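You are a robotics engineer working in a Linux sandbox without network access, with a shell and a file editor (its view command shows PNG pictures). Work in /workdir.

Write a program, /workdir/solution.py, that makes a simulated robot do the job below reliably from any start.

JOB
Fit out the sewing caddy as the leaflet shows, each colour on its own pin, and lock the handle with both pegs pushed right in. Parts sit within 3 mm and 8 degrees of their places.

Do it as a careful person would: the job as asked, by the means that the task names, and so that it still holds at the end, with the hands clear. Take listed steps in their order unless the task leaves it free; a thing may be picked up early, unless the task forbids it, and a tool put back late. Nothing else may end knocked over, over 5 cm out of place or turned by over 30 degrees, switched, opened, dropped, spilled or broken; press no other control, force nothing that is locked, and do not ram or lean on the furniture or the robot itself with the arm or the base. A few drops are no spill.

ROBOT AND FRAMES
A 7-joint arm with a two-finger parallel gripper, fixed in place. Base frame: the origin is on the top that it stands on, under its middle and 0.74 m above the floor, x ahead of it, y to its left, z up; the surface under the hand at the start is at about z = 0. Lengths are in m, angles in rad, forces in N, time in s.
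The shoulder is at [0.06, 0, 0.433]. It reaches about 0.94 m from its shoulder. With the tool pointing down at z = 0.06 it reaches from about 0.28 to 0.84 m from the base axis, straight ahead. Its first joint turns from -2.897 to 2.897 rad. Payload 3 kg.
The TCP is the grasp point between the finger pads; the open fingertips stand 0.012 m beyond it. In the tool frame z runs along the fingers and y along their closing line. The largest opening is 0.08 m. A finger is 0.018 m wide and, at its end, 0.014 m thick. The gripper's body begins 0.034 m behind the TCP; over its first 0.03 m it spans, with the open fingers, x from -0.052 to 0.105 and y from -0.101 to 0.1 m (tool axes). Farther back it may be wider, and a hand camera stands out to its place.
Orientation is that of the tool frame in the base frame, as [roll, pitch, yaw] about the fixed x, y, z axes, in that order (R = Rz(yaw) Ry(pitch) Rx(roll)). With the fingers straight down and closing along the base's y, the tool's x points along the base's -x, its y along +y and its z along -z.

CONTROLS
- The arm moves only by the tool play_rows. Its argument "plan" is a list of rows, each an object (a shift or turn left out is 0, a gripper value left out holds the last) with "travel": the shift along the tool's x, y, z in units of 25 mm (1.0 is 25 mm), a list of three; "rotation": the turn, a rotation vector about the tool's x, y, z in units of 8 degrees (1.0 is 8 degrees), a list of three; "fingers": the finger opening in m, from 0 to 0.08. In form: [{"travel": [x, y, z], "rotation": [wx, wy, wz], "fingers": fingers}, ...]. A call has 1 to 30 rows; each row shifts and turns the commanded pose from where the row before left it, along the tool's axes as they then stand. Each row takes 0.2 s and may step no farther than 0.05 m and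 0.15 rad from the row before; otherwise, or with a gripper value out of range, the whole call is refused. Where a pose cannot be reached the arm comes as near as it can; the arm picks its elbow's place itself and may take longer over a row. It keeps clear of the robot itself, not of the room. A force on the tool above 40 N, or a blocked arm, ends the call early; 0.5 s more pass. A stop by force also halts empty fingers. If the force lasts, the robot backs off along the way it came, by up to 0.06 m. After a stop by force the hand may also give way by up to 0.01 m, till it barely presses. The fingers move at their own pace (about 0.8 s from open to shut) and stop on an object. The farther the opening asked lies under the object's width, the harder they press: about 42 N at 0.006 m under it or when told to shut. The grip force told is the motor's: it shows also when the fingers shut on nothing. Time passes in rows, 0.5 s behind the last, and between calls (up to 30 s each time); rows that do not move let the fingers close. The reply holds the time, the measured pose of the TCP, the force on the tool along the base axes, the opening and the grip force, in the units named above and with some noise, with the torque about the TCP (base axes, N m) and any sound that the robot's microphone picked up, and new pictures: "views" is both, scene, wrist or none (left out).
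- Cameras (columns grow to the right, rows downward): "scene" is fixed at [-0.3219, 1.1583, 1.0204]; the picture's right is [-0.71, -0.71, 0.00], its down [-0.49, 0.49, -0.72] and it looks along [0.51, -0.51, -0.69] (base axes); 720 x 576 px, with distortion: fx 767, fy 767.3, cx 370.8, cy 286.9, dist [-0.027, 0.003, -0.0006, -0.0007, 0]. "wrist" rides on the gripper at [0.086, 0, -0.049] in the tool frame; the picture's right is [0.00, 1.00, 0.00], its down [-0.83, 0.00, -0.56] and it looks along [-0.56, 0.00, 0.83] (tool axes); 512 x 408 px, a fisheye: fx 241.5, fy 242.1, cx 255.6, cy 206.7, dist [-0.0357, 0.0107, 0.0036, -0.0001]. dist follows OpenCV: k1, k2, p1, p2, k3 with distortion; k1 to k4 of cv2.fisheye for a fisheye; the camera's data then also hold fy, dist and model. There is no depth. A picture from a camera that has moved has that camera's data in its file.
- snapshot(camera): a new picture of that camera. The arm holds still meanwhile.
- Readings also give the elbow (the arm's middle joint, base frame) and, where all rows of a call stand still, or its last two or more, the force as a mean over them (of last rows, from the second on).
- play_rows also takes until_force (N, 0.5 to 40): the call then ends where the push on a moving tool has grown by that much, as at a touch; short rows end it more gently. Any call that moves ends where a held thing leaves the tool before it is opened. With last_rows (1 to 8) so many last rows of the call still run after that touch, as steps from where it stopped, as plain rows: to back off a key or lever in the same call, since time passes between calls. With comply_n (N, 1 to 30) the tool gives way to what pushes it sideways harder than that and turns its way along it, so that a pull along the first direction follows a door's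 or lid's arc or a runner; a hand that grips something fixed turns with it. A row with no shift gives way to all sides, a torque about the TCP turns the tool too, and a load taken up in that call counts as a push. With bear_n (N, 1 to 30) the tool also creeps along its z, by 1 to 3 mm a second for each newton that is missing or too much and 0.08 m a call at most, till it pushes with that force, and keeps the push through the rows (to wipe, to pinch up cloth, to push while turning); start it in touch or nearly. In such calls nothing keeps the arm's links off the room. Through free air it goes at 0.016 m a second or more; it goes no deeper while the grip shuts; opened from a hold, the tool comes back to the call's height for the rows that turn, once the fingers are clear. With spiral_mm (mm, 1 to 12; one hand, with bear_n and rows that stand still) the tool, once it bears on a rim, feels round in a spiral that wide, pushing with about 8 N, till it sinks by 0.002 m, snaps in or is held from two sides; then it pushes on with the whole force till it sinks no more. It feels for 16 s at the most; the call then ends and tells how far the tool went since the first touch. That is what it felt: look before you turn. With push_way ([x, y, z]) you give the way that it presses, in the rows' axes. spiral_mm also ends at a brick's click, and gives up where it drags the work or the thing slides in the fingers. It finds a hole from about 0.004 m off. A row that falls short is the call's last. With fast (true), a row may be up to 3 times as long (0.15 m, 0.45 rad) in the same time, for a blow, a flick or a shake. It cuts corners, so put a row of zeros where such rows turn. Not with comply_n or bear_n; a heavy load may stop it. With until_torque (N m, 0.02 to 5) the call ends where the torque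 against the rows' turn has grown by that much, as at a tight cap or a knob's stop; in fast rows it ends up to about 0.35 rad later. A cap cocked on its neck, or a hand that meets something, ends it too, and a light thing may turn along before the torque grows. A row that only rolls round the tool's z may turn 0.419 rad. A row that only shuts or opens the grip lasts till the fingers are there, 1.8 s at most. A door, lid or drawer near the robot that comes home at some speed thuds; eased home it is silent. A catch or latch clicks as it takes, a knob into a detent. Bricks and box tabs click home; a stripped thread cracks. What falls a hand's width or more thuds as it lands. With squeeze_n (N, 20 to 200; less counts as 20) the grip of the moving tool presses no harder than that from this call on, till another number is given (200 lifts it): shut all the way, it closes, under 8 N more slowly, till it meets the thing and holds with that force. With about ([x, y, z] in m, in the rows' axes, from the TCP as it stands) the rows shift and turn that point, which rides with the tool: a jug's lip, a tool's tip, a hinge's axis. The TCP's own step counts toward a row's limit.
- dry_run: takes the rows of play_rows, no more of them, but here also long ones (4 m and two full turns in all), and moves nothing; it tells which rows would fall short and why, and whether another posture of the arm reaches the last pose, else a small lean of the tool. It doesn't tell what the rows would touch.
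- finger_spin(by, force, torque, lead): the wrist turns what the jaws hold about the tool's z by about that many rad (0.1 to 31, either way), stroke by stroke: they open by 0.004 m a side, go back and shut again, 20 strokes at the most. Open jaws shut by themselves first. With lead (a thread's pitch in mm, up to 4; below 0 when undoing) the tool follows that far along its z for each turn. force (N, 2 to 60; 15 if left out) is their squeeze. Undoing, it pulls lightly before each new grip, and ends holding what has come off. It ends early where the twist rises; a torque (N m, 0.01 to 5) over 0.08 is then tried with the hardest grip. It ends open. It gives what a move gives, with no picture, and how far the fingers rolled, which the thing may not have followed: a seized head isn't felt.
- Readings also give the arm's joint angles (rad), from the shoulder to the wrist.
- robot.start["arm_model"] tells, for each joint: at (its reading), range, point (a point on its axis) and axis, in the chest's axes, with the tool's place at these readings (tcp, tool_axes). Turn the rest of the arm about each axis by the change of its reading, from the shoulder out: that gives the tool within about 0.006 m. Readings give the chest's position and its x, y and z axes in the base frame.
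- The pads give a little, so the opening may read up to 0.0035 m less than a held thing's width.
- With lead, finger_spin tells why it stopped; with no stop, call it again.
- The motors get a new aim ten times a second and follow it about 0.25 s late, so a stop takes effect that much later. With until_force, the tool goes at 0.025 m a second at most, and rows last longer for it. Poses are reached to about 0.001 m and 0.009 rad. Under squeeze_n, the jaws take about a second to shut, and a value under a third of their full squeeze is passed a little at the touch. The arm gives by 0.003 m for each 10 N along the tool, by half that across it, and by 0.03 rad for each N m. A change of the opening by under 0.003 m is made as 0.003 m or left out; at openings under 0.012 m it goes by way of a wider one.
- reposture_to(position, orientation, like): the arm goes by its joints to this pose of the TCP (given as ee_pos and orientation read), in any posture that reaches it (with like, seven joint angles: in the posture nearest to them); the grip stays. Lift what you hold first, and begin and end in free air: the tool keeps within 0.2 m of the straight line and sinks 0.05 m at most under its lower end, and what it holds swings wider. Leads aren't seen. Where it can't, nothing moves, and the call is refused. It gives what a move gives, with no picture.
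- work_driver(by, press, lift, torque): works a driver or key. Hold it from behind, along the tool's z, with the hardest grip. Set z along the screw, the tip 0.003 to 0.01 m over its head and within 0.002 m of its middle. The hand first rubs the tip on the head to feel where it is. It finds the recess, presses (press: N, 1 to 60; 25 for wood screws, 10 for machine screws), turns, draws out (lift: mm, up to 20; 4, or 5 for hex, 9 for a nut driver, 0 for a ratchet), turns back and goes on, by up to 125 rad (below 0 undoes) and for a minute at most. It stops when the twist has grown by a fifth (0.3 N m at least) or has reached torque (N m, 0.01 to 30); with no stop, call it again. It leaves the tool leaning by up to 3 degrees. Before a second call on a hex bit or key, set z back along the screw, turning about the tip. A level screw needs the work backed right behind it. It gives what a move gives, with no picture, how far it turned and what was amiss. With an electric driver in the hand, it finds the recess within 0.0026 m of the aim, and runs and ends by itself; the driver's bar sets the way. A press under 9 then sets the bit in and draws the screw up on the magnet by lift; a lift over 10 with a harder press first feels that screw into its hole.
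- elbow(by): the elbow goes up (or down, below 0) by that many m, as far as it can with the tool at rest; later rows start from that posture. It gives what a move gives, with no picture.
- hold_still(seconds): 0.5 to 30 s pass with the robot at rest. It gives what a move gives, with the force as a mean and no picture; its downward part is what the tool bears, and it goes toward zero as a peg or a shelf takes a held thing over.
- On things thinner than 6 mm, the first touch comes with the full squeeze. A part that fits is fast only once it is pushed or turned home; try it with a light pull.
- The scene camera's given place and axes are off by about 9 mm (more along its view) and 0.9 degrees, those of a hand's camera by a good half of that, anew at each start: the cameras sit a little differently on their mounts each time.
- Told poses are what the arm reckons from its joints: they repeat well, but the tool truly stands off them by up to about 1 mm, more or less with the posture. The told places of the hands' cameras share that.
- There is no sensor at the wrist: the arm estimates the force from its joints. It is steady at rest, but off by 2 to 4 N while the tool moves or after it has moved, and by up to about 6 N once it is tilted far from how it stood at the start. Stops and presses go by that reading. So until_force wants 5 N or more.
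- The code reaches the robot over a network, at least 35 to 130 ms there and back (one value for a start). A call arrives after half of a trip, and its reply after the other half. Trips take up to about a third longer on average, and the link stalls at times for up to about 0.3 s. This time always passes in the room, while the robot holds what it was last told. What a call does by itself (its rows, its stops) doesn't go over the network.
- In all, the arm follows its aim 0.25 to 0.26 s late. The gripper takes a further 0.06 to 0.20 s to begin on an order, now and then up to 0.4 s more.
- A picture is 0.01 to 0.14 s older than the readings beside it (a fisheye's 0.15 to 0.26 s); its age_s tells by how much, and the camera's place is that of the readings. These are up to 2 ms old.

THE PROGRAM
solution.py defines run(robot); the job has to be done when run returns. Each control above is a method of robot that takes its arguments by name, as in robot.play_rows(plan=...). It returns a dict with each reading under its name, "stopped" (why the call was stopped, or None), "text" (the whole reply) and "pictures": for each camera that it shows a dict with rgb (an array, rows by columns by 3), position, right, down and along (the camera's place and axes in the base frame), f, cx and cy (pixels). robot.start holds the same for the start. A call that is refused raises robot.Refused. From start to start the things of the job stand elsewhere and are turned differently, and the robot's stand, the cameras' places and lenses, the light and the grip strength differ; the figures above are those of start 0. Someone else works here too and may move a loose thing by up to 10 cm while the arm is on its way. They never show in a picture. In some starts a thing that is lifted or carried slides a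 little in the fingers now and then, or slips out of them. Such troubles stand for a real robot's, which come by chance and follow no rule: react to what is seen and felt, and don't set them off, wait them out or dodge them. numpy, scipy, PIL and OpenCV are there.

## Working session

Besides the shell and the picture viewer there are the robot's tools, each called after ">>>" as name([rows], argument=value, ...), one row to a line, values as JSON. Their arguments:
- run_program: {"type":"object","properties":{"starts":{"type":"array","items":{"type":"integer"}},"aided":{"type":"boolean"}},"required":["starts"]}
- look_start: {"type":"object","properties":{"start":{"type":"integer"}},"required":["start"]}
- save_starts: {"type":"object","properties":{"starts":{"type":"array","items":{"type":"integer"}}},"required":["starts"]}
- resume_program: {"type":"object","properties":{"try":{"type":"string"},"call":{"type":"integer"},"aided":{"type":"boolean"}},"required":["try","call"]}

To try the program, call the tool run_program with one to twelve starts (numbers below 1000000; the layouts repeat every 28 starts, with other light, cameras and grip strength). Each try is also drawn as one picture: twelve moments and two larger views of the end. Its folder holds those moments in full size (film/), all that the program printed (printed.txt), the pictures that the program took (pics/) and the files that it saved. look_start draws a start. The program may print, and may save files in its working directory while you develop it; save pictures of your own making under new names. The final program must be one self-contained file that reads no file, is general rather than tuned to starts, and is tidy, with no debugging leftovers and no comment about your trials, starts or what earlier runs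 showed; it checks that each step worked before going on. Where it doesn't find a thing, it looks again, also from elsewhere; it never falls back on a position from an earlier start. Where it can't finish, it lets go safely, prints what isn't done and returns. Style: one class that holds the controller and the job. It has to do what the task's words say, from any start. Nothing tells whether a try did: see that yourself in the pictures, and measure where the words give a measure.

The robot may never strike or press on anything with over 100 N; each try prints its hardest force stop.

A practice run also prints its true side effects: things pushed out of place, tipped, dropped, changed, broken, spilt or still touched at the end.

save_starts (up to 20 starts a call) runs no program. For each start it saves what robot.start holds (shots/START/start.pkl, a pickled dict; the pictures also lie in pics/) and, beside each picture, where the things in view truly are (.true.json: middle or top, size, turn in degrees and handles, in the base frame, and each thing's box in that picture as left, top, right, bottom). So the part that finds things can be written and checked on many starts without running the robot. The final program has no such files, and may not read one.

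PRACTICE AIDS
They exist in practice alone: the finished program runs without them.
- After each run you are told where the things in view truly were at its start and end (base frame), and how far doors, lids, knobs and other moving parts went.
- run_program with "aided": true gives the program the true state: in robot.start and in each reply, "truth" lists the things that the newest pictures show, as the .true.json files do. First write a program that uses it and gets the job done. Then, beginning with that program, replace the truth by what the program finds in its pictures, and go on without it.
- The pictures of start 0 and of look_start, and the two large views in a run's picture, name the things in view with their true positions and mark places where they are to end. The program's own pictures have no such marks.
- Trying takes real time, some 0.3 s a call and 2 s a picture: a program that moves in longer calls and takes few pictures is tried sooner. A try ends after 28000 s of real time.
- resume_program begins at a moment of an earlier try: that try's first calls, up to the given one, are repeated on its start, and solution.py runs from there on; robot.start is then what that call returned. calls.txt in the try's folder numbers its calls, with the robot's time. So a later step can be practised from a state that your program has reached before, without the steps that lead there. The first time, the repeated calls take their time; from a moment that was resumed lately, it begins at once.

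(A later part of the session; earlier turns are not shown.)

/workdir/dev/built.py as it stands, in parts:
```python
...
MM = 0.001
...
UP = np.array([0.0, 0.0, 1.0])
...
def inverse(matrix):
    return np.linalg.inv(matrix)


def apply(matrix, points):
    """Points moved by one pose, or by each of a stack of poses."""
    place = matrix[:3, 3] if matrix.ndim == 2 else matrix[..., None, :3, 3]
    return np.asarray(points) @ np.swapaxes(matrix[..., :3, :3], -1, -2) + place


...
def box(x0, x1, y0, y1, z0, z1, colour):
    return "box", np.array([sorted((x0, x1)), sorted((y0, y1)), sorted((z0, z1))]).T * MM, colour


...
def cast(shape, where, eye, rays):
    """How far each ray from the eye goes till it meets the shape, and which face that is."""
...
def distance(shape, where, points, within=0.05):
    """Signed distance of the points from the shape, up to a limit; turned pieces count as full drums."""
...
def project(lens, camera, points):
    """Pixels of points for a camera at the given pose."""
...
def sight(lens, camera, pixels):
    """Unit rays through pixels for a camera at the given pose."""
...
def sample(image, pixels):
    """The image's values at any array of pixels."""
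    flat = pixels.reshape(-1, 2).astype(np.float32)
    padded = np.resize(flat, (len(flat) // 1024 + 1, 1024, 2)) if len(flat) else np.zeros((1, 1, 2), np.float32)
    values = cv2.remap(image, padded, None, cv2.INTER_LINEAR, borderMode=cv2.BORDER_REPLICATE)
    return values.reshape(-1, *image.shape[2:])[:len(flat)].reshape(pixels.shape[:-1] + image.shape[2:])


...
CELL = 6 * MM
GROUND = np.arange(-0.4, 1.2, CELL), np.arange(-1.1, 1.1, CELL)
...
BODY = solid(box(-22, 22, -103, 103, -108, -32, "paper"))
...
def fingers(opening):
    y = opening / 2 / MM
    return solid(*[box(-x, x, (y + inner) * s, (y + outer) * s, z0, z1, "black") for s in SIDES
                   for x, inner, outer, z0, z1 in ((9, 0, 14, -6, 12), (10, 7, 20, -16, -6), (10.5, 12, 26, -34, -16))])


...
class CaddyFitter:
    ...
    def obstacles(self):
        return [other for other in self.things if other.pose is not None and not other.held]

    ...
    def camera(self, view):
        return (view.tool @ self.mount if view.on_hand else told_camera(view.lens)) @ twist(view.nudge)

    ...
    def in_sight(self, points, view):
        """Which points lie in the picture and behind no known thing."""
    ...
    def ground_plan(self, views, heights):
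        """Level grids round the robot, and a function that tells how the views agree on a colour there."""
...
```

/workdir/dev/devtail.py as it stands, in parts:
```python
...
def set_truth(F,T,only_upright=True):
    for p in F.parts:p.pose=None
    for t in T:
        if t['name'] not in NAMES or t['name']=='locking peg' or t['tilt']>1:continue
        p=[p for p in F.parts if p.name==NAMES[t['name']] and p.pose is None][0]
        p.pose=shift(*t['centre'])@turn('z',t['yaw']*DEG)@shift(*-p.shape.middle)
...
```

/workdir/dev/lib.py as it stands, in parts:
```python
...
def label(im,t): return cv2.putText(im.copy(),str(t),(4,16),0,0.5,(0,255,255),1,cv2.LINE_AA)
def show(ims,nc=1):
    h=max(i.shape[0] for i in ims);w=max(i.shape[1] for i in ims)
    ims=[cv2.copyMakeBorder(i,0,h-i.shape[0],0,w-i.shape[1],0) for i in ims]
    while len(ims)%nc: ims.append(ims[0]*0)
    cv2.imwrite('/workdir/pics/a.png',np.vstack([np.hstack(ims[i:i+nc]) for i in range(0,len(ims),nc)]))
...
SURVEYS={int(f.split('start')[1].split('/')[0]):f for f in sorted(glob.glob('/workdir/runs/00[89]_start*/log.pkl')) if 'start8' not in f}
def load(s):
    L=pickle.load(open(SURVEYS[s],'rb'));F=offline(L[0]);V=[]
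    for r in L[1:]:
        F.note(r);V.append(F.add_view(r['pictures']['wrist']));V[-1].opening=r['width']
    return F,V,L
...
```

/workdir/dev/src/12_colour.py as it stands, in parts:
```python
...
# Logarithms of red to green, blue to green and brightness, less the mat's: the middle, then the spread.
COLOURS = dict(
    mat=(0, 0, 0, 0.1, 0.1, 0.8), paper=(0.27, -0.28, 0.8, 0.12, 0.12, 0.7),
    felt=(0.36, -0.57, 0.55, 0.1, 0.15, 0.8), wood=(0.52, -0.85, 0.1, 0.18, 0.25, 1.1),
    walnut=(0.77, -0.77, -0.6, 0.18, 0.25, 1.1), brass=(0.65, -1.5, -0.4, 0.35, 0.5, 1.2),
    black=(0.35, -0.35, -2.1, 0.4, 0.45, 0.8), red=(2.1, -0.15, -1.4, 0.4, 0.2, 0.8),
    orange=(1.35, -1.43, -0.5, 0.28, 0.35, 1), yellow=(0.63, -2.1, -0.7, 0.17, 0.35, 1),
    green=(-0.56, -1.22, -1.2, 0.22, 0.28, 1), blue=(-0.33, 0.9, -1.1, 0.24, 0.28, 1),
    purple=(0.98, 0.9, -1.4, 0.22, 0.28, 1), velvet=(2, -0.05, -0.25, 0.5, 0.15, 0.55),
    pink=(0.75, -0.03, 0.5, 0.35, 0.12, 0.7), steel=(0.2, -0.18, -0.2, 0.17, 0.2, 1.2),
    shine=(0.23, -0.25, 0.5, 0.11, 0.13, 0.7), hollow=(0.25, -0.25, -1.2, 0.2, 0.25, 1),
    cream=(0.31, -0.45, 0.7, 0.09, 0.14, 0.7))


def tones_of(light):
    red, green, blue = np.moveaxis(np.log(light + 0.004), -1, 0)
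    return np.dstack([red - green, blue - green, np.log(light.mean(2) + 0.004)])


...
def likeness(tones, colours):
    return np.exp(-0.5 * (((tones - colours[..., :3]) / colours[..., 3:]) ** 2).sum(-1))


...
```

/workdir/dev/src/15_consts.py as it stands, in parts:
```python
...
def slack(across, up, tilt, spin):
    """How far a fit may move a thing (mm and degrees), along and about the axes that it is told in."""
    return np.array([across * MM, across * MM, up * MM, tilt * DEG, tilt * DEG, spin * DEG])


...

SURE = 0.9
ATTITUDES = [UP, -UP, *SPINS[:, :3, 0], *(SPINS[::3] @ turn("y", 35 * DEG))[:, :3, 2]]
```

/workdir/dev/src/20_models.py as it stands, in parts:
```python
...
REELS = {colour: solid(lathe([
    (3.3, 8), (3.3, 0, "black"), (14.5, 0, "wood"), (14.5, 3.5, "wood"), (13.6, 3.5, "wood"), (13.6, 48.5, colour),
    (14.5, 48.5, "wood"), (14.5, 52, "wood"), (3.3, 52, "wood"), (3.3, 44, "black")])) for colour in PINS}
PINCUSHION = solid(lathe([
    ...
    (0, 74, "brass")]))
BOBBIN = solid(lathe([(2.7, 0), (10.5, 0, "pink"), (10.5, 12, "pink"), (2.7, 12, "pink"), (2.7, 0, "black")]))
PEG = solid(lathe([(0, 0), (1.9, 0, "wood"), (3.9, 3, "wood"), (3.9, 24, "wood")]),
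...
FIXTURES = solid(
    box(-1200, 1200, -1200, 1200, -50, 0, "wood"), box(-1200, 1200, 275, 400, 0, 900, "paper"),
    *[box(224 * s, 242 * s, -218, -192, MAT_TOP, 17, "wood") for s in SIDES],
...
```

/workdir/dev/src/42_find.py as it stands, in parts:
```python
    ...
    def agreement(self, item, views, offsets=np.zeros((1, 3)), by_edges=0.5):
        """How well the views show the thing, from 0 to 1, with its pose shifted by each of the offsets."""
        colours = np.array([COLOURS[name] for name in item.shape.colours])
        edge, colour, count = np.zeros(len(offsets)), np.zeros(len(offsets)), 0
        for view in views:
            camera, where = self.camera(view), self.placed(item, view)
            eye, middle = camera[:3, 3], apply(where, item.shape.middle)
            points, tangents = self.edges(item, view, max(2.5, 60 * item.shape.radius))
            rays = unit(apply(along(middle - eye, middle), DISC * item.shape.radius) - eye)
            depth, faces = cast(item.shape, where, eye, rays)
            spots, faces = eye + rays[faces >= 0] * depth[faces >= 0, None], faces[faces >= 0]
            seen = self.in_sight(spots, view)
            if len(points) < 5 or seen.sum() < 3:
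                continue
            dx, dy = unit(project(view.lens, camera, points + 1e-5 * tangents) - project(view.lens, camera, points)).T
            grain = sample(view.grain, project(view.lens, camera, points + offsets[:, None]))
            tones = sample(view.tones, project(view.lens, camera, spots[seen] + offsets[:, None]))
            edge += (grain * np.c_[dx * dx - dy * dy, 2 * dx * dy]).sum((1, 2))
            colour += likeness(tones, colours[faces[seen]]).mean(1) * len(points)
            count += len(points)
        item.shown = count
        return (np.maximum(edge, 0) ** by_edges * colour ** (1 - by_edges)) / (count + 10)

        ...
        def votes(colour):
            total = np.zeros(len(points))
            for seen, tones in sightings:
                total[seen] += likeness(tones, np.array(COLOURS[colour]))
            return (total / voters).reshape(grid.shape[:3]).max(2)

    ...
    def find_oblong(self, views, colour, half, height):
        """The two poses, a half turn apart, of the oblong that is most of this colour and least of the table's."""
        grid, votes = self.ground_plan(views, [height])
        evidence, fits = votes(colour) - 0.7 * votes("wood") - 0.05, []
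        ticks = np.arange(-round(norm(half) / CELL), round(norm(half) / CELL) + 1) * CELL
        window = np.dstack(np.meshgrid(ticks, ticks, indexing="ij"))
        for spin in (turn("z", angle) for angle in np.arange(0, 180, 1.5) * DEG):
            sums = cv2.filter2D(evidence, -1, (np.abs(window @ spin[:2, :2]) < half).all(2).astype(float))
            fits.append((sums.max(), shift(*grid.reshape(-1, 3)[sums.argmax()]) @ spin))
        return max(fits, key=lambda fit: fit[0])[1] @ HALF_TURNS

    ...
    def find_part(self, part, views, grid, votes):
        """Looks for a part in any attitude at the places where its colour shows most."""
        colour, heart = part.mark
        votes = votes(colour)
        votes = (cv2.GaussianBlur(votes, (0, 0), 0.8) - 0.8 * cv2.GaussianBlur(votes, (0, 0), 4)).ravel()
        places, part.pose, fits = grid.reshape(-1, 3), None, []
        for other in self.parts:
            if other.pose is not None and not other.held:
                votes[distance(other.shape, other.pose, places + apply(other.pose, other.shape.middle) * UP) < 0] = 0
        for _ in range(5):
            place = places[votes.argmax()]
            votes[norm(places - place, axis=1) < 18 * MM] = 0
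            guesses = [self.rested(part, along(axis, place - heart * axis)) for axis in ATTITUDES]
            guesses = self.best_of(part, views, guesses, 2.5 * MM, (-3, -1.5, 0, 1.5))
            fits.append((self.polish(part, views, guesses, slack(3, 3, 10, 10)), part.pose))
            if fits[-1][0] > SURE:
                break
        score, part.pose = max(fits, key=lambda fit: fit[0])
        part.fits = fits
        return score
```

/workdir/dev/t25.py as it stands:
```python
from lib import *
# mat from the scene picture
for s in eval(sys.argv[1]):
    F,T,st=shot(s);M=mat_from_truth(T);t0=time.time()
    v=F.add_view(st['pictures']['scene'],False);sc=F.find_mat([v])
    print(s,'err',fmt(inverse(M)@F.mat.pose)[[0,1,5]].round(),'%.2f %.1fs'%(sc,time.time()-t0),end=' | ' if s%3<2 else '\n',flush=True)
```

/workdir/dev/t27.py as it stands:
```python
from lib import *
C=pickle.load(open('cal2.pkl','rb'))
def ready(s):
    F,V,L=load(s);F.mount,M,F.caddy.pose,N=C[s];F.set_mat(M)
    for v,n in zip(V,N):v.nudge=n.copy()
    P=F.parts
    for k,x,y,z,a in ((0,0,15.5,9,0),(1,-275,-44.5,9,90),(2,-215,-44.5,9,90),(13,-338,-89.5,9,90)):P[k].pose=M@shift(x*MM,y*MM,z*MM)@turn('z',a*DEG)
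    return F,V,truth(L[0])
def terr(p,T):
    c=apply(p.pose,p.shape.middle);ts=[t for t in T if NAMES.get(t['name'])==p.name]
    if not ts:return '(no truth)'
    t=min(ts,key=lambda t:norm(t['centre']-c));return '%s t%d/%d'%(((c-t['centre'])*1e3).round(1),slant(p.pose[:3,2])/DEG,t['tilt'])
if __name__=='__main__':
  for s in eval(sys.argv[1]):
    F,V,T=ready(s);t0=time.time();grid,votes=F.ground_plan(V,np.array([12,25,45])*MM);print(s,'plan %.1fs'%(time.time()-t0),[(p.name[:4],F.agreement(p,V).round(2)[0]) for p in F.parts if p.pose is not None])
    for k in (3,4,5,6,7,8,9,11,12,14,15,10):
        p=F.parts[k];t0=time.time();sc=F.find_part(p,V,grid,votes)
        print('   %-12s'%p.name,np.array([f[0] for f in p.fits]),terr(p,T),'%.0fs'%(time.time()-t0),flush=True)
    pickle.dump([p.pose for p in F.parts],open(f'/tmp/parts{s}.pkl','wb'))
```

View /workdir/pics/a.png

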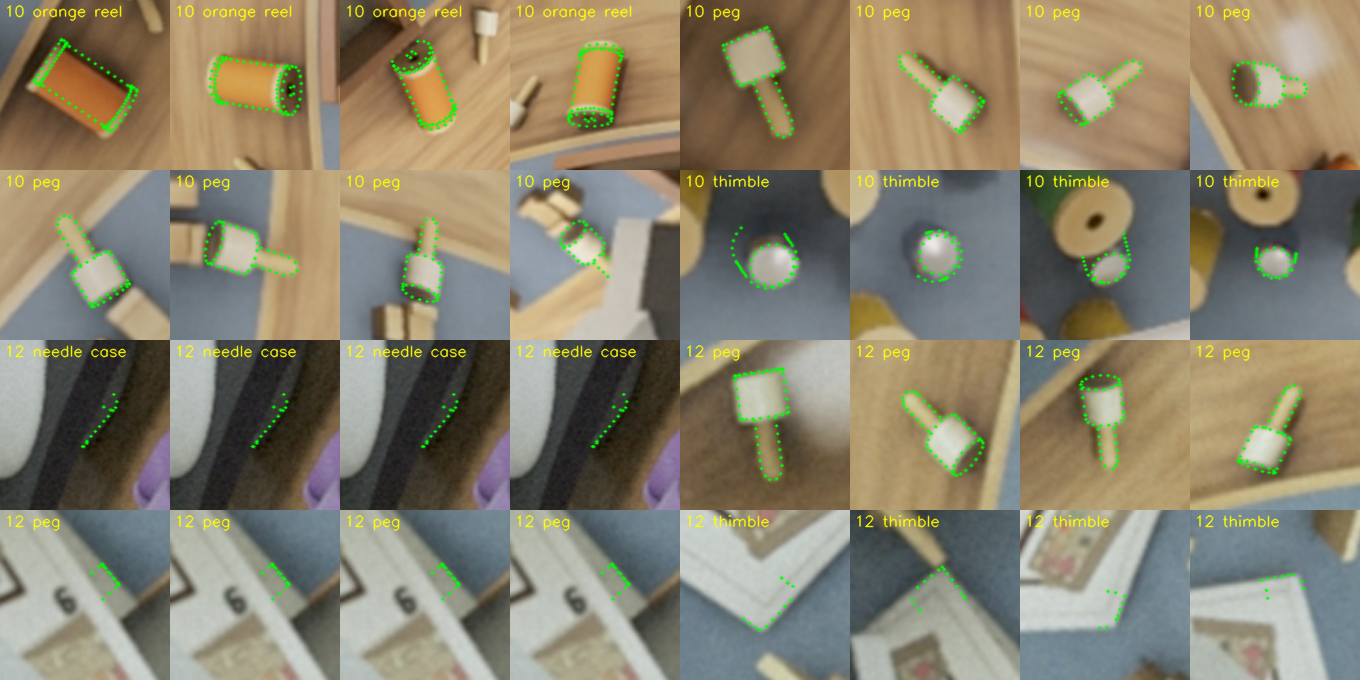

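```bash
cd /workdir/dev; cat > t29.py <<'EOF'
from t27 import *
S=pickle.load(open('cols.pkl','rb'))
# add lying reels
F,V,T=ready(10);c=np.array([t for t in T if t['name']=='orange cotton reel'][0]['centre'])
x=np.array([sample(v.lens['rgb'].astype(np.float32),project(v.lens,F.camera(v),c+np.random.randn(60,3)*.003)) for v in V if F.in_sight(c[None],v)[0]]).reshape(-1,3)
o=S['orange'];o=o[o[:,3]==10] if (o[:,3]==10).any() else o[o[:,3]==14]
S['or2']=np.vstack([np.c_[x,np.full(len(x),10),np.zeros(len(x))],o[np.random.randint(len(o),size=400)]])
for nm,f in (('log',lambda x:np.log(x**1.6+.004)),)+tuple(('a%.2f'%a,lambda x,a=a:np.log((x**1.6+.004)/np.maximum(a-x**1.6,.05))) for a in (1.3,1.1,1.0,.9)):
    out=[]
    for c in ('or2','table','wood','felt','pink','velvet','mat','walnut'):
        x=S[c];l=f(x[:,:3]/255);ch=np.c_[l[:,0]-l[:,1],l[:,2]-l[:,1]];v=np.log((x[:,:3]/255).mean(1)+.02)
        lo,hi=v<np.percentile(v,40),v>np.percentile(v,85)
        out.append('%s %s>%s'%(c,np.median(ch[lo],0),np.median(ch[hi],0)))
    print(nm,' '.join(out))
print(np.percentile(np.vstack([v.lens['rgb'].reshape(-1,3) for v in V]),[90,99,99.9,100],axis=0).T)
EOF
OMP_NUM_THREADS=1 python t29.py
```

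```text
log or2 [ 1.16 -1.27]>[ 0.64 -1.53] table [ 0.46 -0.74]>[ 0.22 -0.58] wood [ 0.38 -0.81]>[ 0.11 -0.42] felt [ 0.18 -0.5 ]>[ 0.05 -0.23] pink [0.66 0.09]>[0.25 0.06] velvet [2.01 0.06]>[1.39 0.04] mat [-0.21  0.13]>[-0.23  0.14] walnut [ 0.56 -0.57]>[ 0.45 -0.5 ]
a1.30 or2 [ 1.22 -1.29]>[ 1.04 -1.77] table [ 0.54 -0.81]>[ 0.44 -0.87] wood [ 0.44 -0.87]>[ 0.24 -0.72] felt [ 0.22 -0.58]>[ 0.11 -0.45] pink [0.9  0.11]>[0.55 0.12] velvet [2.22 0.06]>[1.82 0.04] mat [-0.23  0.15]>[-0.31  0.21] walnut [ 0.58 -0.58]>[ 0.63 -0.62]
a1.10 or2 [ 1.23 -1.3 ]>[ 1.18 -1.83] table [ 0.56 -0.82]>[ 0.53 -0.95] wood [ 0.45 -0.88]>[ 0.31 -0.84] felt [ 0.23 -0.6 ]>[ 0.14 -0.54] pink [0.98 0.12]>[0.74 0.14] velvet [2.26 0.06]>[1.94 0.04] mat [-0.23  0.15]>[-0.33  0.22] walnut [ 0.58 -0.59]>[ 0.68 -0.64]
a1.00 or2 [ 1.24 -1.3 ]>[ 1.3  -1.87] table [ 0.57 -0.83]>[ 0.62 -1.02] wood [ 0.46 -0.89]>[ 0.38 -0.96] felt [ 0.24 -0.61]>[ 0.18 -0.63] pink [1.03 0.13]>[0.95 0.17] velvet [2.29 0.06]>[2.03 0.04] mat [-0.24  0.15]>[-0.35  0.24] walnut [ 0.58 -0.59]>[ 0.71 -0.66]
a0.90 or2 [ 1.24 -1.3 ]>[ 1.48 -1.92] table [ 0.59 -0.84]>[ 0.75 -1.11] wood [ 0.47 -0.9 ]>[ 0.5  -1.14] felt [ 0.25 -0.62]>[ 0.24 -0.77] pink [1.09 0.13]>[1.42 0.21] velvet [2.33 0.06]>[2.16 0.05] mat [-0.24  0.15]>[-0.37  0.25] walnut [ 0.59 -0.59]>[ 0.77 -0.68]
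[[176. 199. 221. 255.]
 [162. 189. 211. 250.]
 [144. 179. 199. 219.]]
```

```bash
cd /workdir/dev; python - <<'EOF'
p='src/12_colour.py';s=open(p).read()
s=s.replace('''    red, green, blue = np.moveaxis(np.log(light + 0.004), -1, 0)
    return np.dstack([red - green, blue - green, np.log(light.mean(2) + 0.004)])
''','''    """Colour ratios and brightness, with the camera's softening of bright lights undone."""
    red, green, blue = np.moveaxis(np.log((light + 0.004) / (1.15 - light)), -1, 0)
    return np.dstack([red - green, blue - green, np.log(light.mean(2) + 0.004)])
''')
open(p,'w').write(s)
EOF
cat > t30.py <<'EOF'
from t27 import *
S={}
for s in SURVEYS:
    F,V,T=ready(s);keep=[F.parts[k].pose for k in (0,1,2,13)];set_truth(F,T)
    if os.path.exists(f'/tmp/good{s}.pkl'):
        for p,w in zip(F.parts,pickle.load(open(f'/tmp/good{s}.pkl','rb'))):p.pose=w
    elif s in (10,12):
        W=pickle.load(open(f'/tmp/parts{s}.pkl','rb'))
        for k in {10:(4,11,14,15),12:(14,)}[s]:F.parts[k].pose=W[k]
    acc={}
    for v in V:
        cam=F.camera(v);px=np.stack(np.meshgrid(np.arange(0,512,2.),np.arange(0,408,2.)),-1).reshape(-1,2);rays=sight(v.lens,cam,px)
        best=np.full(len(px),np.inf);lab=np.full(len(px),'',object)
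        for t,sh,w in [(t,t.shape,t.pose) for t in F.things if t.pose is not None]+[(None,BODY,v.tool),(None,fingers(v.opening),v.tool)]:
            d,f=cast(sh,w,cam[:3,3],rays);m=d<best;best[m]=d[m]
            lying=t in F.parts and abs(w[2,2])<.5 and t.name!='peg'
            lab[m]=[('' if t is None or t.name=='pedestal' else (t.name[:3]+'-' if t.name in('fixtures','needle case','peg') else '')+sh.colours[k]+'*'*lying) for k in f[m]]
        ok=(best<.42)&(norm(px-(255.6,206.7),axis=1)<.95*v.lens['f']);tn=sample(v.tones,px)
        for c in set(lab[ok]):
            m=cv2.erode(((lab==c)&ok).reshape(204,256).astype(np.uint8),np.ones((2,2))).ravel()>0
            if c and m.any():acc.setdefault(c,[]).append(tn[m])
    for c,a in acc.items():
        a=np.vstack(a);S.setdefault(c,[]).append(a[np.random.randint(len(a),size=1500)])
for c,a in sorted(S.items()):
    x=np.vstack(a);q=np.percentile(x,[12,50,88],axis=0)
    print('%-11s'%c,len(a),'r',q[:,0],'b',q[:,1],'v',q[:,2], 'like %.2f'%likeness(x,np.array(COLOURS[c.split('-')[-1].strip('*')])).mean())
EOF
OMP_NUM_THREADS=1 python t30.py
```

```text
Traceback (most recent call last):
  File "/workdir/dev/t30.py", line 17, in <module>
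    lab[m]=[('' if t is None or t.name=='pedestal' else (t.name[:3]+'-' if t.name in('fixtures','needle case','peg') else '')+sh.colours[k]+'*'*lying) for k in f[m]]
                                                                                                                                            ~~~^~~~~~
TypeError: can't multiply sequence by non-int of type 'numpy.bool'
```

```bash
cd /workdir/dev; sed -i "s/lying=t in F.parts and abs(w\[2,2\])<.5 and t.name!='peg'/lying=bool(hasattr(t,'seat') and abs(w[2,2])<.5 and t.name!='peg')/" t30.py; OMP_NUM_THREADS=1 python t30.py
```

```text
black       13 r [0.55 0.66 0.85] b [-1.47 -1.16 -0.85] v [-2.11 -0.66  0.1 ] like 0.04
blue        13 r [-0.35 -0.19  0.25] b [0.3  0.81 1.03] v [-1.73 -1.28 -0.79] like 0.55
brass       13 r [0.46 0.75 1.07] b [-2.01 -1.51 -0.9 ] v [-1.84 -0.36  0.58] like 0.46
felt        13 r [0.42 0.49 0.54] b [-0.88 -0.79 -0.69] v [-0.23  0.51  0.88] like 0.19
fix-paper   13 r [0.3  0.35 0.39] b [-0.52 -0.47 -0.4 ] v [0.39 0.64 0.85] like 0.27
fix-wood    13 r [0.71 0.86 0.94] b [-1.19 -1.09 -0.93] v [-0.6   0.21  0.62] like 0.14
green       11 r [-0.62 -0.47 -0.11] b [-1.52 -1.35 -1.17] v [-2.01 -1.59 -1.06] like 0.52
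mat         13 r [-0.03  0.01  0.09] b [-0.1  -0.02  0.02] v [-0.93 -0.11  0.22] like 0.70
nee-black   11 r [0.06 0.52 0.75] b [-0.86 -0.47 -0.08] v [-2.84 -1.99 -1.25] like 0.50
nee-black*  1 r [0.29 0.33 0.45] b [-0.5  -0.37 -0.31] v [-2.04 -1.73 -1.41] like 0.80
nee-brass   11 r [0.77 0.92 1.19] b [-2.18 -1.94 -1.37] v [-1.25 -0.68  0.19] like 0.38
nee-brass*  1 r [0.81 0.88 1.11] b [-2.11 -1.94 -1.55] v [-0.76 -0.02  0.23] like 0.47
orange      12 r [1.39 1.64 1.81] b [-1.75 -1.52 -1.22] v [-1.43 -0.87 -0.41] like 0.40
orange*     1 r [1.3  1.54 1.79] b [-2.06 -1.94 -1.49] v [-0.38  0.41  0.62] like 0.19
paper       13 r [0.31 0.38 0.66] b [-0.86 -0.45 -0.34] v [-0.23  0.7   1.06] like 0.30
peg-cream   2 r [0.33 0.42 0.57] b [-0.83 -0.65 -0.53] v [-0.12  0.94  1.15] like 0.23
peg-wood    2 r [0.58 0.69 0.77] b [-1.25 -1.16 -1.05] v [0.01 0.67 0.83] like 0.29
pink        11 r [0.65 0.97 1.32] b [-0.14 -0.07 -0.01] v [0.12 0.79 1.05] like 0.50
purple      13 r [0.85 1.07 1.18] b [0.32 0.8  0.98] v [-2.09 -1.56 -1.02] like 0.55
red         13 r [1.54 2.19 2.53] b [-0.68 -0.27 -0.16] v [-1.93 -1.44 -0.94] like 0.46
shine       9 r [0.27 0.29 0.33] b [-0.46 -0.37 -0.27] v [0.47 0.72 1.1 ] like 0.43
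steel       9 r [0.02 0.21 0.38] b [-0.38 -0.15 -0.  ] v [-1.58 -0.77  0.35] like 0.49
velvet      12 r [1.5  2.41 2.86] b [-0.33 -0.15 -0.05] v [-0.58 -0.25  0.07] like 0.31
walnut      13 r [0.72 0.91 1.09] b [-1.07 -0.88 -0.62] v [-1.75 -0.71  0.21] like 0.40
wood        13 r [0.51 0.67 0.79] b [-1.24 -1.05 -0.82] v [-0.75  0.21  0.84] like 0.40
wood*       1 r [0.75 0.86 0.94] b [-1.35 -1.17 -1.04] v [-1.58 -1.01 -0.48] like 0.09
yellow      13 r [0.69 0.77 0.83] b [-2.47 -2.23 -1.78] v [-1.32 -0.77 -0.3 ] like 0.45
```

```bash
cd /workdir/dev; python - <<'EOF'
p='src/12_colour.py';s=open(p).read()
a=s.index("COLOURS = dict(");b=s.index("def tones_of")
s=s[:a]+'''COLOURS = dict(
    mat=(0, -0.02, -0.2, 0.12, 0.12, 0.9), paper=(0.37, -0.44, 0.7, 0.13, 0.14, 0.7),
    table=(0.84, -1.08, 0.1, 0.18, 0.2, 1), wood=(0.7, -1.06, 0.1, 0.2, 0.28, 1.3),
    felt=(0.48, -0.79, 0.4, 0.11, 0.15, 0.9), walnut=(0.9, -0.86, -0.7, 0.24, 0.28, 1.3),
    brass=(0.87, -1.8, -0.4, 0.35, 0.55, 1.3), black=(0.4, -0.42, -2, 0.4, 0.45, 0.8),
    red=(2.15, -0.3, -1.3, 0.5, 0.3, 0.9), orange=(1.6, -1.7, -0.3, 0.3, 0.42, 1.2),
    yellow=(0.75, -2.3, -0.5, 0.18, 0.42, 1.2), green=(-0.5, -1.4, -1.1, 0.28, 0.3, 1.1),
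    blue=(-0.22, 0.85, -1, 0.28, 0.35, 1.1), purple=(1.07, 0.8, -1.3, 0.25, 0.32, 1.1),
    velvet=(2.3, -0.15, -0.25, 0.7, 0.2, 0.55), pink=(1.05, -0.07, 0.5, 0.4, 0.14, 0.8),
    steel=(0.24, -0.25, 0, 0.2, 0.25, 1.2), shine=(0.3, -0.38, 0.4, 0.12, 0.15, 0.9),
    hollow=(0.5, -0.7, -1, 0.4, 0.6, 1.3), cream=(0.43, -0.66, 0.6, 0.12, 0.17, 1.1))


'''+s[b:]
open(p,'w').write(s)
p='src/20_models.py';s=open(p).read()
s=s.replace('(3.3, 0, "black")','(3.3, 0, "hollow")').replace('(3.3, 44, "black")','(3.3, 44, "hollow")').replace('(2.7, 12, "pink"), (2.7, 0, "black")','(2.7, 12, "pink"), (2.7, 0, "hollow")')
s=s.replace('box(-1200, 1200, -1200, 1200, -50, 0, "wood")','box(-1200, 1200, -1200, 1200, -50, 0, "table")')
open(p,'w').write(s)
p='src/42_find.py';s=open(p).read()
s=s.replace('votes("wood")','votes("table")').replace("/ (count + 10)","/ (count + 6 * len(views))")
s=s.replace('''        for other in self.parts:
            if other.pose is not None and not other.held:
                votes[distance(other.shape, other.pose, places + apply(other.pose, other.shape.middle) * UP) < 0] = 0
''','''        for other in self.obstacles():
            if other is not self.mat and other is not self.fixtures and other is not self.caddy:
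                column = places + np.arange(0.02, 0.1, 0.015)[:, None, None] * UP
                votes[distance(other.shape, other.pose, column, 0.01).min(0) < 6 * MM] = 0
''')
s=s.replace("(-3, -1.5, 0, 1.5))","(-1.5, 0, 1.5))").replace("slack(3, 3, 10, 10)","slack(3, 1.5, 10, 10)")
open(p,'w').write(s)
EOF
sed -i 's/^SURE = 0.9/SURE = 0.48/' src/15_consts.py
OMP_NUM_THREADS=1 python t25.py "list(range(32))+list(range(100,120))" | tr '|' '\n' | awk '{print $0}' | sort -k7 | cut -c1-60 | python -c "
import sys,re
L=[l for l in sys.stdin if 'err' in l];import numpy as np
A=np.array([[float(x) for x in re.findall(r'-?\d+\.?\d*',l)] for l in L]);print(abs(A[:,1:4]).max(0),A[:,4].min())"
(OMP_NUM_THREADS=1 python t27.py "[10,5,7,15,0,6]" > /tmp/o1 & OMP_NUM_THREADS=1 python t27.py "[12,11,14,16,17,4,1]" > /tmp/o2; wait); cat /tmp/o1 /tmp/o2 | grep -v "reel  *\[0.[456][0-9]*\] .* t\(0\|1\|179\|178\)/0" | sed 's/np.float64//g'
```

```text
[816. 450.  90.] 0.0
Still running in the background as job /tmp/bash_jobs.1000/bf4d1d8b4d3b (pid 4214).
```

```bash
cd /workdir/dev; cat /tmp/o1 /tmp/o2 | grep -v "reel  *\[0.[456][0-9]*\] .* t\(0\|1\|179\|178\)/0" | sed 's/np.float64//g'; top -bn1 | head -12
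```

```text
10 plan 3.2s [('long', (0.51)), ('cros', (0.61)), ('cros', (0.59)), ('hand', (0.47))]
   orange reel  [0.46 0.48 0.47 0.37 0.17] [ 0.  -0.3 -0.7] t90/90 17s
   pincushion   [0.5] [-4.9 -0.6 -2.2] t4/0 4s
   needle case  [0.38 0.53] [-0.3 -0.2 -0.1] t91/90 8s
   bobbin       [0.52] [-0.6 -0.2  0.1] t1/0 4s
   peg          [0.42 0.36 0.08 0.12 0.09] [-435.2   58.    -9.2] t91/9 10s
   peg          [0.36 0.08 0.12 0.09 0.09] [-0.3 -0.5 -0. ] t91/9 10s
   thimble      [0.43 0.34 0.34 0.34 0.31] [-1.3 -3.5 -2. ] t16/0 16s
5 plan 1.7s [('long', (0.47)), ('cros', (0.59)), ('cros', (0.55)), ('hand', (0.47))]
   blue reel    [0.45 0.4  0.11 0.29 0.24] [ 0.7 -0.9  0.5] t0/0 17s
   pincushion   [0.55] [-0.6  0.3 -1.3] t0/0 3s
   needle case  [0.32 0.18 0.23 0.12 0.17] [ 11.9 -11.7   9.7] t35/0 14s
   bobbin       [0.45 0.09 0.18 0.16 0.03] [ 0.4 -0.6  0.3] t177/0 11s
   peg          [0.09 0.24 0.21 0.11 0.22] [-229.1  -50.1   23.1] t86/9 10s
   peg          [0.09 0.22 0.11 0.22 0.19] [-149.2 -166.2   29. ] t34/9 11s
   thimble      [0.32 0.23 0.36 0.36 0.22] [ 208.7 -177.4   19.3] t43/92 10s
7 plan 1.4s [('long', (0.51)), ('cros', (0.59)), ('cros', (0.63)), ('hand', (0.45))]
   pincushion   [0.5] [-0.9 -1.7 -1.1] t21/21 2s
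   needle case  [0.19 0.12 0.15 0.46 0.13] [-3.1  0.4  8.3] t1/0 10s
   bobbin       [0.54] [-0.2 -0.4  0.2] t179/0 2s
   peg          [0.45 0.33 0.1  0.12 0.24] [  49.6 -415.7    9.8] t91/2 7s
   peg          [0.33 0.1  0.12 0.17 0.16] [-0.2 -0.5 -0.8] t91/2 7s
   thimble      [0.37 0.34 0.33 0.35 0.33] [ 89.7 555.7  14.6] t45/92 9s
15 plan 1.5s [('long', (0.5)), ('cros', (0.58)), ('cros', (0.61)), ('hand', (0.45))]
   pincushion   [0.53] [-1.   1.6 -1.5] t2/0 3s
   needle case  [0.1  0.21 0.08 0.15 0.1 ] [36.6 17.6 20.8] t1/0 13s
   bobbin       [0.21 0.04 0.03 0.1  0.04] [ 1.8 -5.3  9.9] t25/35 8s
   peg          [0.42 0.48] [-442.5    1.5    0.3] t91/4 5s
   peg          [0.42 0.1  0.21 0.13 0.18] [ 0.3  3.  -1.3] t90/4 9s
   thimble      [0.42 0.3  0.3  0.3  0.29] [ 0.4  1.  -3.3] t1/0 12s
0 plan 1.6s [('long', (0.51)), ('cros', (0.58)), ('cros', (0.6)), ('hand', (0.45))]
   pincushion   [0.49] [ 0.3 -3.7 -1.7] t3/0 2s
   needle case  [0.13 0.14 0.12 0.17 0.33] [-9.1  1.3 15. ] t1/0 12s
   bobbin       [0.51] [-0.3 -0.2 -0.1] t174/0 2s
   peg          [0.5] [  22.7 -416.5   -4.2] t91/18 3s
   peg          [0.39 0.13 0.08 0.23 0.06] [-0.1  0.9 -1.4] t96/18 9s
   thimble      [0.44 0.3  0.32 0.33 0.3 ] [ 0.2 -0.3 -3.5] t1/0 11s
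6 plan 1.6s [('long', (0.47)), ('cros', (0.59)), ('cros', (0.58)), ('hand', (0.45))]
   pincushion   [0.52] [-0.6  2.3 -2.4] t2/0 3s
   needle case  [0.38 0.55] [-1.7  1.5 -2.9] t90/90 4s
   bobbin       [0.55] [-0.3  1.1 -0.8] t1/0 2s
   peg          [0.41 0.35 0.1  0.05 0.1 ] [ 0.2  1.9 -0.6] t89/4 8s
   peg          [0.35 0.1  0.05 0.1  0.14] [-355.2   59.2  -14.8] t98/4 8s
   thimble      [0.34 0.34 0.48 0.34 0.35] [-0.2  0.8 -5.2] t1/0 11s
12 plan 1.9s [('long', (0.46)), ('cros', (0.59)), ('cros', (0.59)), ('hand', (0.47))]
   blue reel    [0.47 0.46 0.28 0.14 0.19] [ 0.3 -0.1  0.6] t179/0 15s
   pincushion   [0.51] [-2.1 -1.4 -1.7] t0/0 3s
   needle case  [0.15 0.11 0.19 0.15 0.12] [  7.6 -23.6  18.6] t34/0 14s
   bobbin       [0.49] [-0.3 -0.2 -0.2] t174/0 2s
   peg          [0.43 0.12 0.25 0.18 0.38] [ -83.6 -361.8  -16. ] t92/4 11s
   peg          [0.12 0.25 0.18 0.38 0.26] [-0.4  0.2  0.7] t94/4 11s
   thimble      [0.35 0.35 0.42 0.34 0.35] [-0.1 -1.6  6.9] t27/180 14s
11 plan 1.6s [('long', (0.51)), ('cros', (0.6)), ('cros', (0.59)), ('hand', (0.47))]
   blue reel    [0.46 0.2  0.46 0.27 0.21] [ 0.7 -0.7 -0.6] t1/0 15s
   pincushion   [0.52] [ 0.3 -3.7 -1. ] t5/0 4s
   needle case  [0.1  0.13 0.11 0.18 0.12] [-177.7  184.8   20.1] t89/0 17s
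   bobbin       [0.49] [-0.4 -0.4  0. ] t3/0 2s
   peg          [0.39 0.25 0.38 0.24 0.14] [ -78.  -339.4   -8. ] t91/9 10s
   peg          [0.25 0.38 0.24 0.14 0.07] [-0.2  0.2 -0.9] t93/9 10s
   thimble      [0.31 0.32 0.31 0.34 0.31] [115.8 229.   18.8] t39/92 13s
14 plan 1.5s [('long', (0.53)), ('cros', (0.6)), ('cros', (0.62)), ('hand', (0.49))]
   green reel   [0.38 0.2  0.32 0.28 0.18] [-0.6 -0.1 -2.2] t92/90 15s
   pincushion   [0.53] [-1.1  0.4 -1.5] t2/0 3s
   needle case  [0.15 0.21 0.13 0.13 0.13] [183.8  99.2  16.2] t89/0 14s
   bobbin       [0.54] [-0.4 -0.3 -0.1] t0/0 2s
   peg          [0.49] [-442.4    0.6    0.1] t93/4 2s
   peg          [0.42 0.1  0.05 0.23 0.1 ] [ 0.4  1.7 -1.2] t90/4 8s
   thimble      [0.44 0.29 0.3  0.29 0.31] [ 0.  -0.7 -2. ] t2/0 11s
16 plan 1.5s [('long', (0.48)), ('cros', (0.58)), ('cros', (0.54)), ('hand', (0.46))]
   green reel   [0.42 0.39 0.42 0.3  0.23] [ 0.1 -0.3  0.5] t90/90 14s
   blue reel    [0.46 0.46 0.35 0.24 0.27] [-0.2 -0.4  0.5] t179/0 13s
   pincushion   [0.49] [-0.2 -3.8 -1.7] t4/0 2s
   needle case  [0.45 0.12 0.13 0.17 0.37] [-3.7  0.1  8.6] t1/0 12s
   bobbin       [0.51] [-0.5 -0.4  0.3] t177/0 2s
   peg          [0.34 0.21 0.43 0.17 0.19] [  32.4 -440.8    8.7] t92/9 11s
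   peg          [0.34 0.2  0.17 0.19 0.22] [-1.2  0.  -0.5] t91/9 12s
   thimble      [0.32 0.45 0.18 0.31 0.3 ] [-0.6 -0.7 -2.1] t0/0 11s
17 plan 1.8s [('long', (0.49)), ('cros', (0.59)), ('cros', (0.6)), ('hand', (0.47))]
   purple reel  [0.19 0.48 0.14 0.19 0.21] [-0.3 -0.3  0.5] t178/0 11s
   pincushion   [0.51] [-0.8  1.2 -0.4] t1/0 2s
   needle case  [0.19 0.13 0.13 0.13 0.21] [211.7  84.6  20.9] t90/0 13s
   bobbin       [0.34 0.02 0.04 0.07 0.04] [-0.5  0.9 -0.8] t35/35 9s
   peg          [0.39 0.43 0.1  0.14 0.19] [-482.6   38.1   -8. ] t91/9 9s
   peg          [0.39 0.1  0.14 0.19 0.15] [-0.7  0.5  0.9] t94/9 8s
   thimble      [0.29 0.3  0.28 0.3  0.29] [ 508.5 -212.8    7.1] t44/0 13s
4 plan 1.6s [('long', (0.51)), ('cros', (0.6)), ('cros', (0.56)), ('hand', (0.48))]
   pincushion   [0.49] [ 0.4 -3.5 -2.1] t3/0 3s
   needle case  [0.19 0.42 0.15 0.13 0.13] [-4.3  0.6  8.4] t0/0 12s
   bobbin       [0.54] [0.1 0.3 0.1] t1/0 2s
   peg          [0.42 0.34 0.2  0.2  0.09] [ -48.7 -393.3   -7.8] t95/63 10s
   peg          [0.34 0.2  0.14 0.09 0.15] [-1.3  0.7  0.8] t95/63 9s
   thimble      [0.46 0.34 0.35 0.35 0.34] [ 4.9  0.9 -1.5] t24/0 11s
1 plan 1.5s [('long', (0.54)), ('cros', (0.56)), ('cros', (0.62)), ('hand', (0.44))]
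   pincushion   [0.45 0.53] [ 0.2  0.6 -1.1] t1/0 5s
   needle case  [0.1  0.17 0.14 0.12 0.2 ] [225.1  85.1  21.1] t91/0 13s
   bobbin       [0.48 0.17 0.23 0.1  0.05] [ 0.5 -0.5  0.7] t0/0 9s
   peg          [0.09 0.23 0.4  0.1  0.1 ] [ 0.6 -0.4 -0.3] t92/9 8s
   peg          [0.09 0.23 0.1  0.1  0.12] [-440.1 -375.     4.5] t99/9 8s
top - 20:49:46 up  2:22,  0 users,  load average: 1.27, 1.50, 1.07
Tasks: 84 total, 2 running, 82 sleep, 0 d-sleep, 0 stopped, 0 zombie
%Cpu(s): 48.8 us,  2.4 sy,  0.0 ni, 46.3 id,  0.0 wa,  0.0 hi,  0.0 si,  2.4 st 
MiB Mem :   3984.7 total,   3317.1 free,    535.8 used,    352.8 buff/cache     
MiB Swap:      0.0 total,      0.0 free,      0.0 used.   3449.0 avail Mem 

  PID USER      PR  NI    VIRT    RES    SHR S  %CPU  %MEM     TIME+ COMMAND
 4227 agent     20   0  578112 274756  47744 R  98.8   6.7   8:17.43 python3.13
    1 root      10 -10   65660  13716  10140 S   4.9   0.3   0:24.65 process_a+
 1941 root      20   0       0      0      0 I   4.9   0.0   0:16.52 kdamond.0
    2 root      20   0       0      0      0 S   0.0   0.0   0:00.00 kthreadd
    3 root      20   0       0      0      0 S   0.0   0.0   0:00.00 pool_work+
```

```bash
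cd /workdir/dev; cat > t31.py <<'EOF'
from t27 import *
ims=[]
for s,c in eval(sys.argv[1]):
    F,V,T=ready(s);grid,votes=F.ground_plan(V,np.array([12,25,45,70])*MM);x=votes(c)
    x=cv2.GaussianBlur(x,(0,0),0.8)-0.8*cv2.GaussianBlur(x,(0,0),4)
    P=apply(F.mat.pose,np.dstack([*np.meshgrid(np.arange(-.48,.56,.0023),np.arange(.2,-.5,-.0023)),np.zeros((305,453))]).reshape(-1,3)).reshape(305,453,3)
    im=cv2.applyColorMap(np.clip(sample(x,np.dstack([(P[...,1]-GROUND[1][0])/CELL,(P[...,0]-GROUND[0][0])/CELL]))*800,0,255).astype(np.uint8),cv2.COLORMAP_INFERNO)
    for t in T:
        if t['name'] in {'shine':('steel thimble',),'cream':('locking peg',)}.get(c,('needle case',)):
            q=apply(inverse(F.mat.pose),t['centre']);cv2.circle(im,(int((q[0]+.48)/.0023),int((.2-q[1])/.0023)),14,(0,255,0),1)
            if c=='shine':print(s,[sample(v.tones,project(v.lens,F.camera(v),np.array([t['centre']])))[0] for v in V if F.in_sight(np.array([t['centre']]),v)[0]])
    ims.append(label(im,'%d %s'%(s,c)))
show(ims,3)
EOF
OMP_NUM_THREADS=1 python t31.py "[(5,'shine'),(11,'shine'),(17,'shine'),(5,'cream'),(1,'cream'),(12,'cream'),(0,'brass'),(0,'black'),(6,'brass')]" | sed 's/, dtype=float32//g;s/array//g'
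```

```text
5 [([ 0.22, -0.37,  0.66]), ([ 0.26, -0.4 ,  0.51]), ([ 0.56, -0.49, -1.19]), ([ 0.57, -0.63, -1.24]), ([ 0.24, -0.29,  0.64])]
11 [([ 0.32, -0.35,  0.78]), ([ 0.29, -0.39,  0.58]), ([ 0.47, -0.56, -0.98]), ([ 0.28, -0.35,  0.6 ])]
17 [([ 0.31, -0.26,  1.27]), ([ 0.32, -0.31,  1.22]), ([ 0.67, -1.12,  0.82]), ([ 0.32, -0.24,  1.37])]
```

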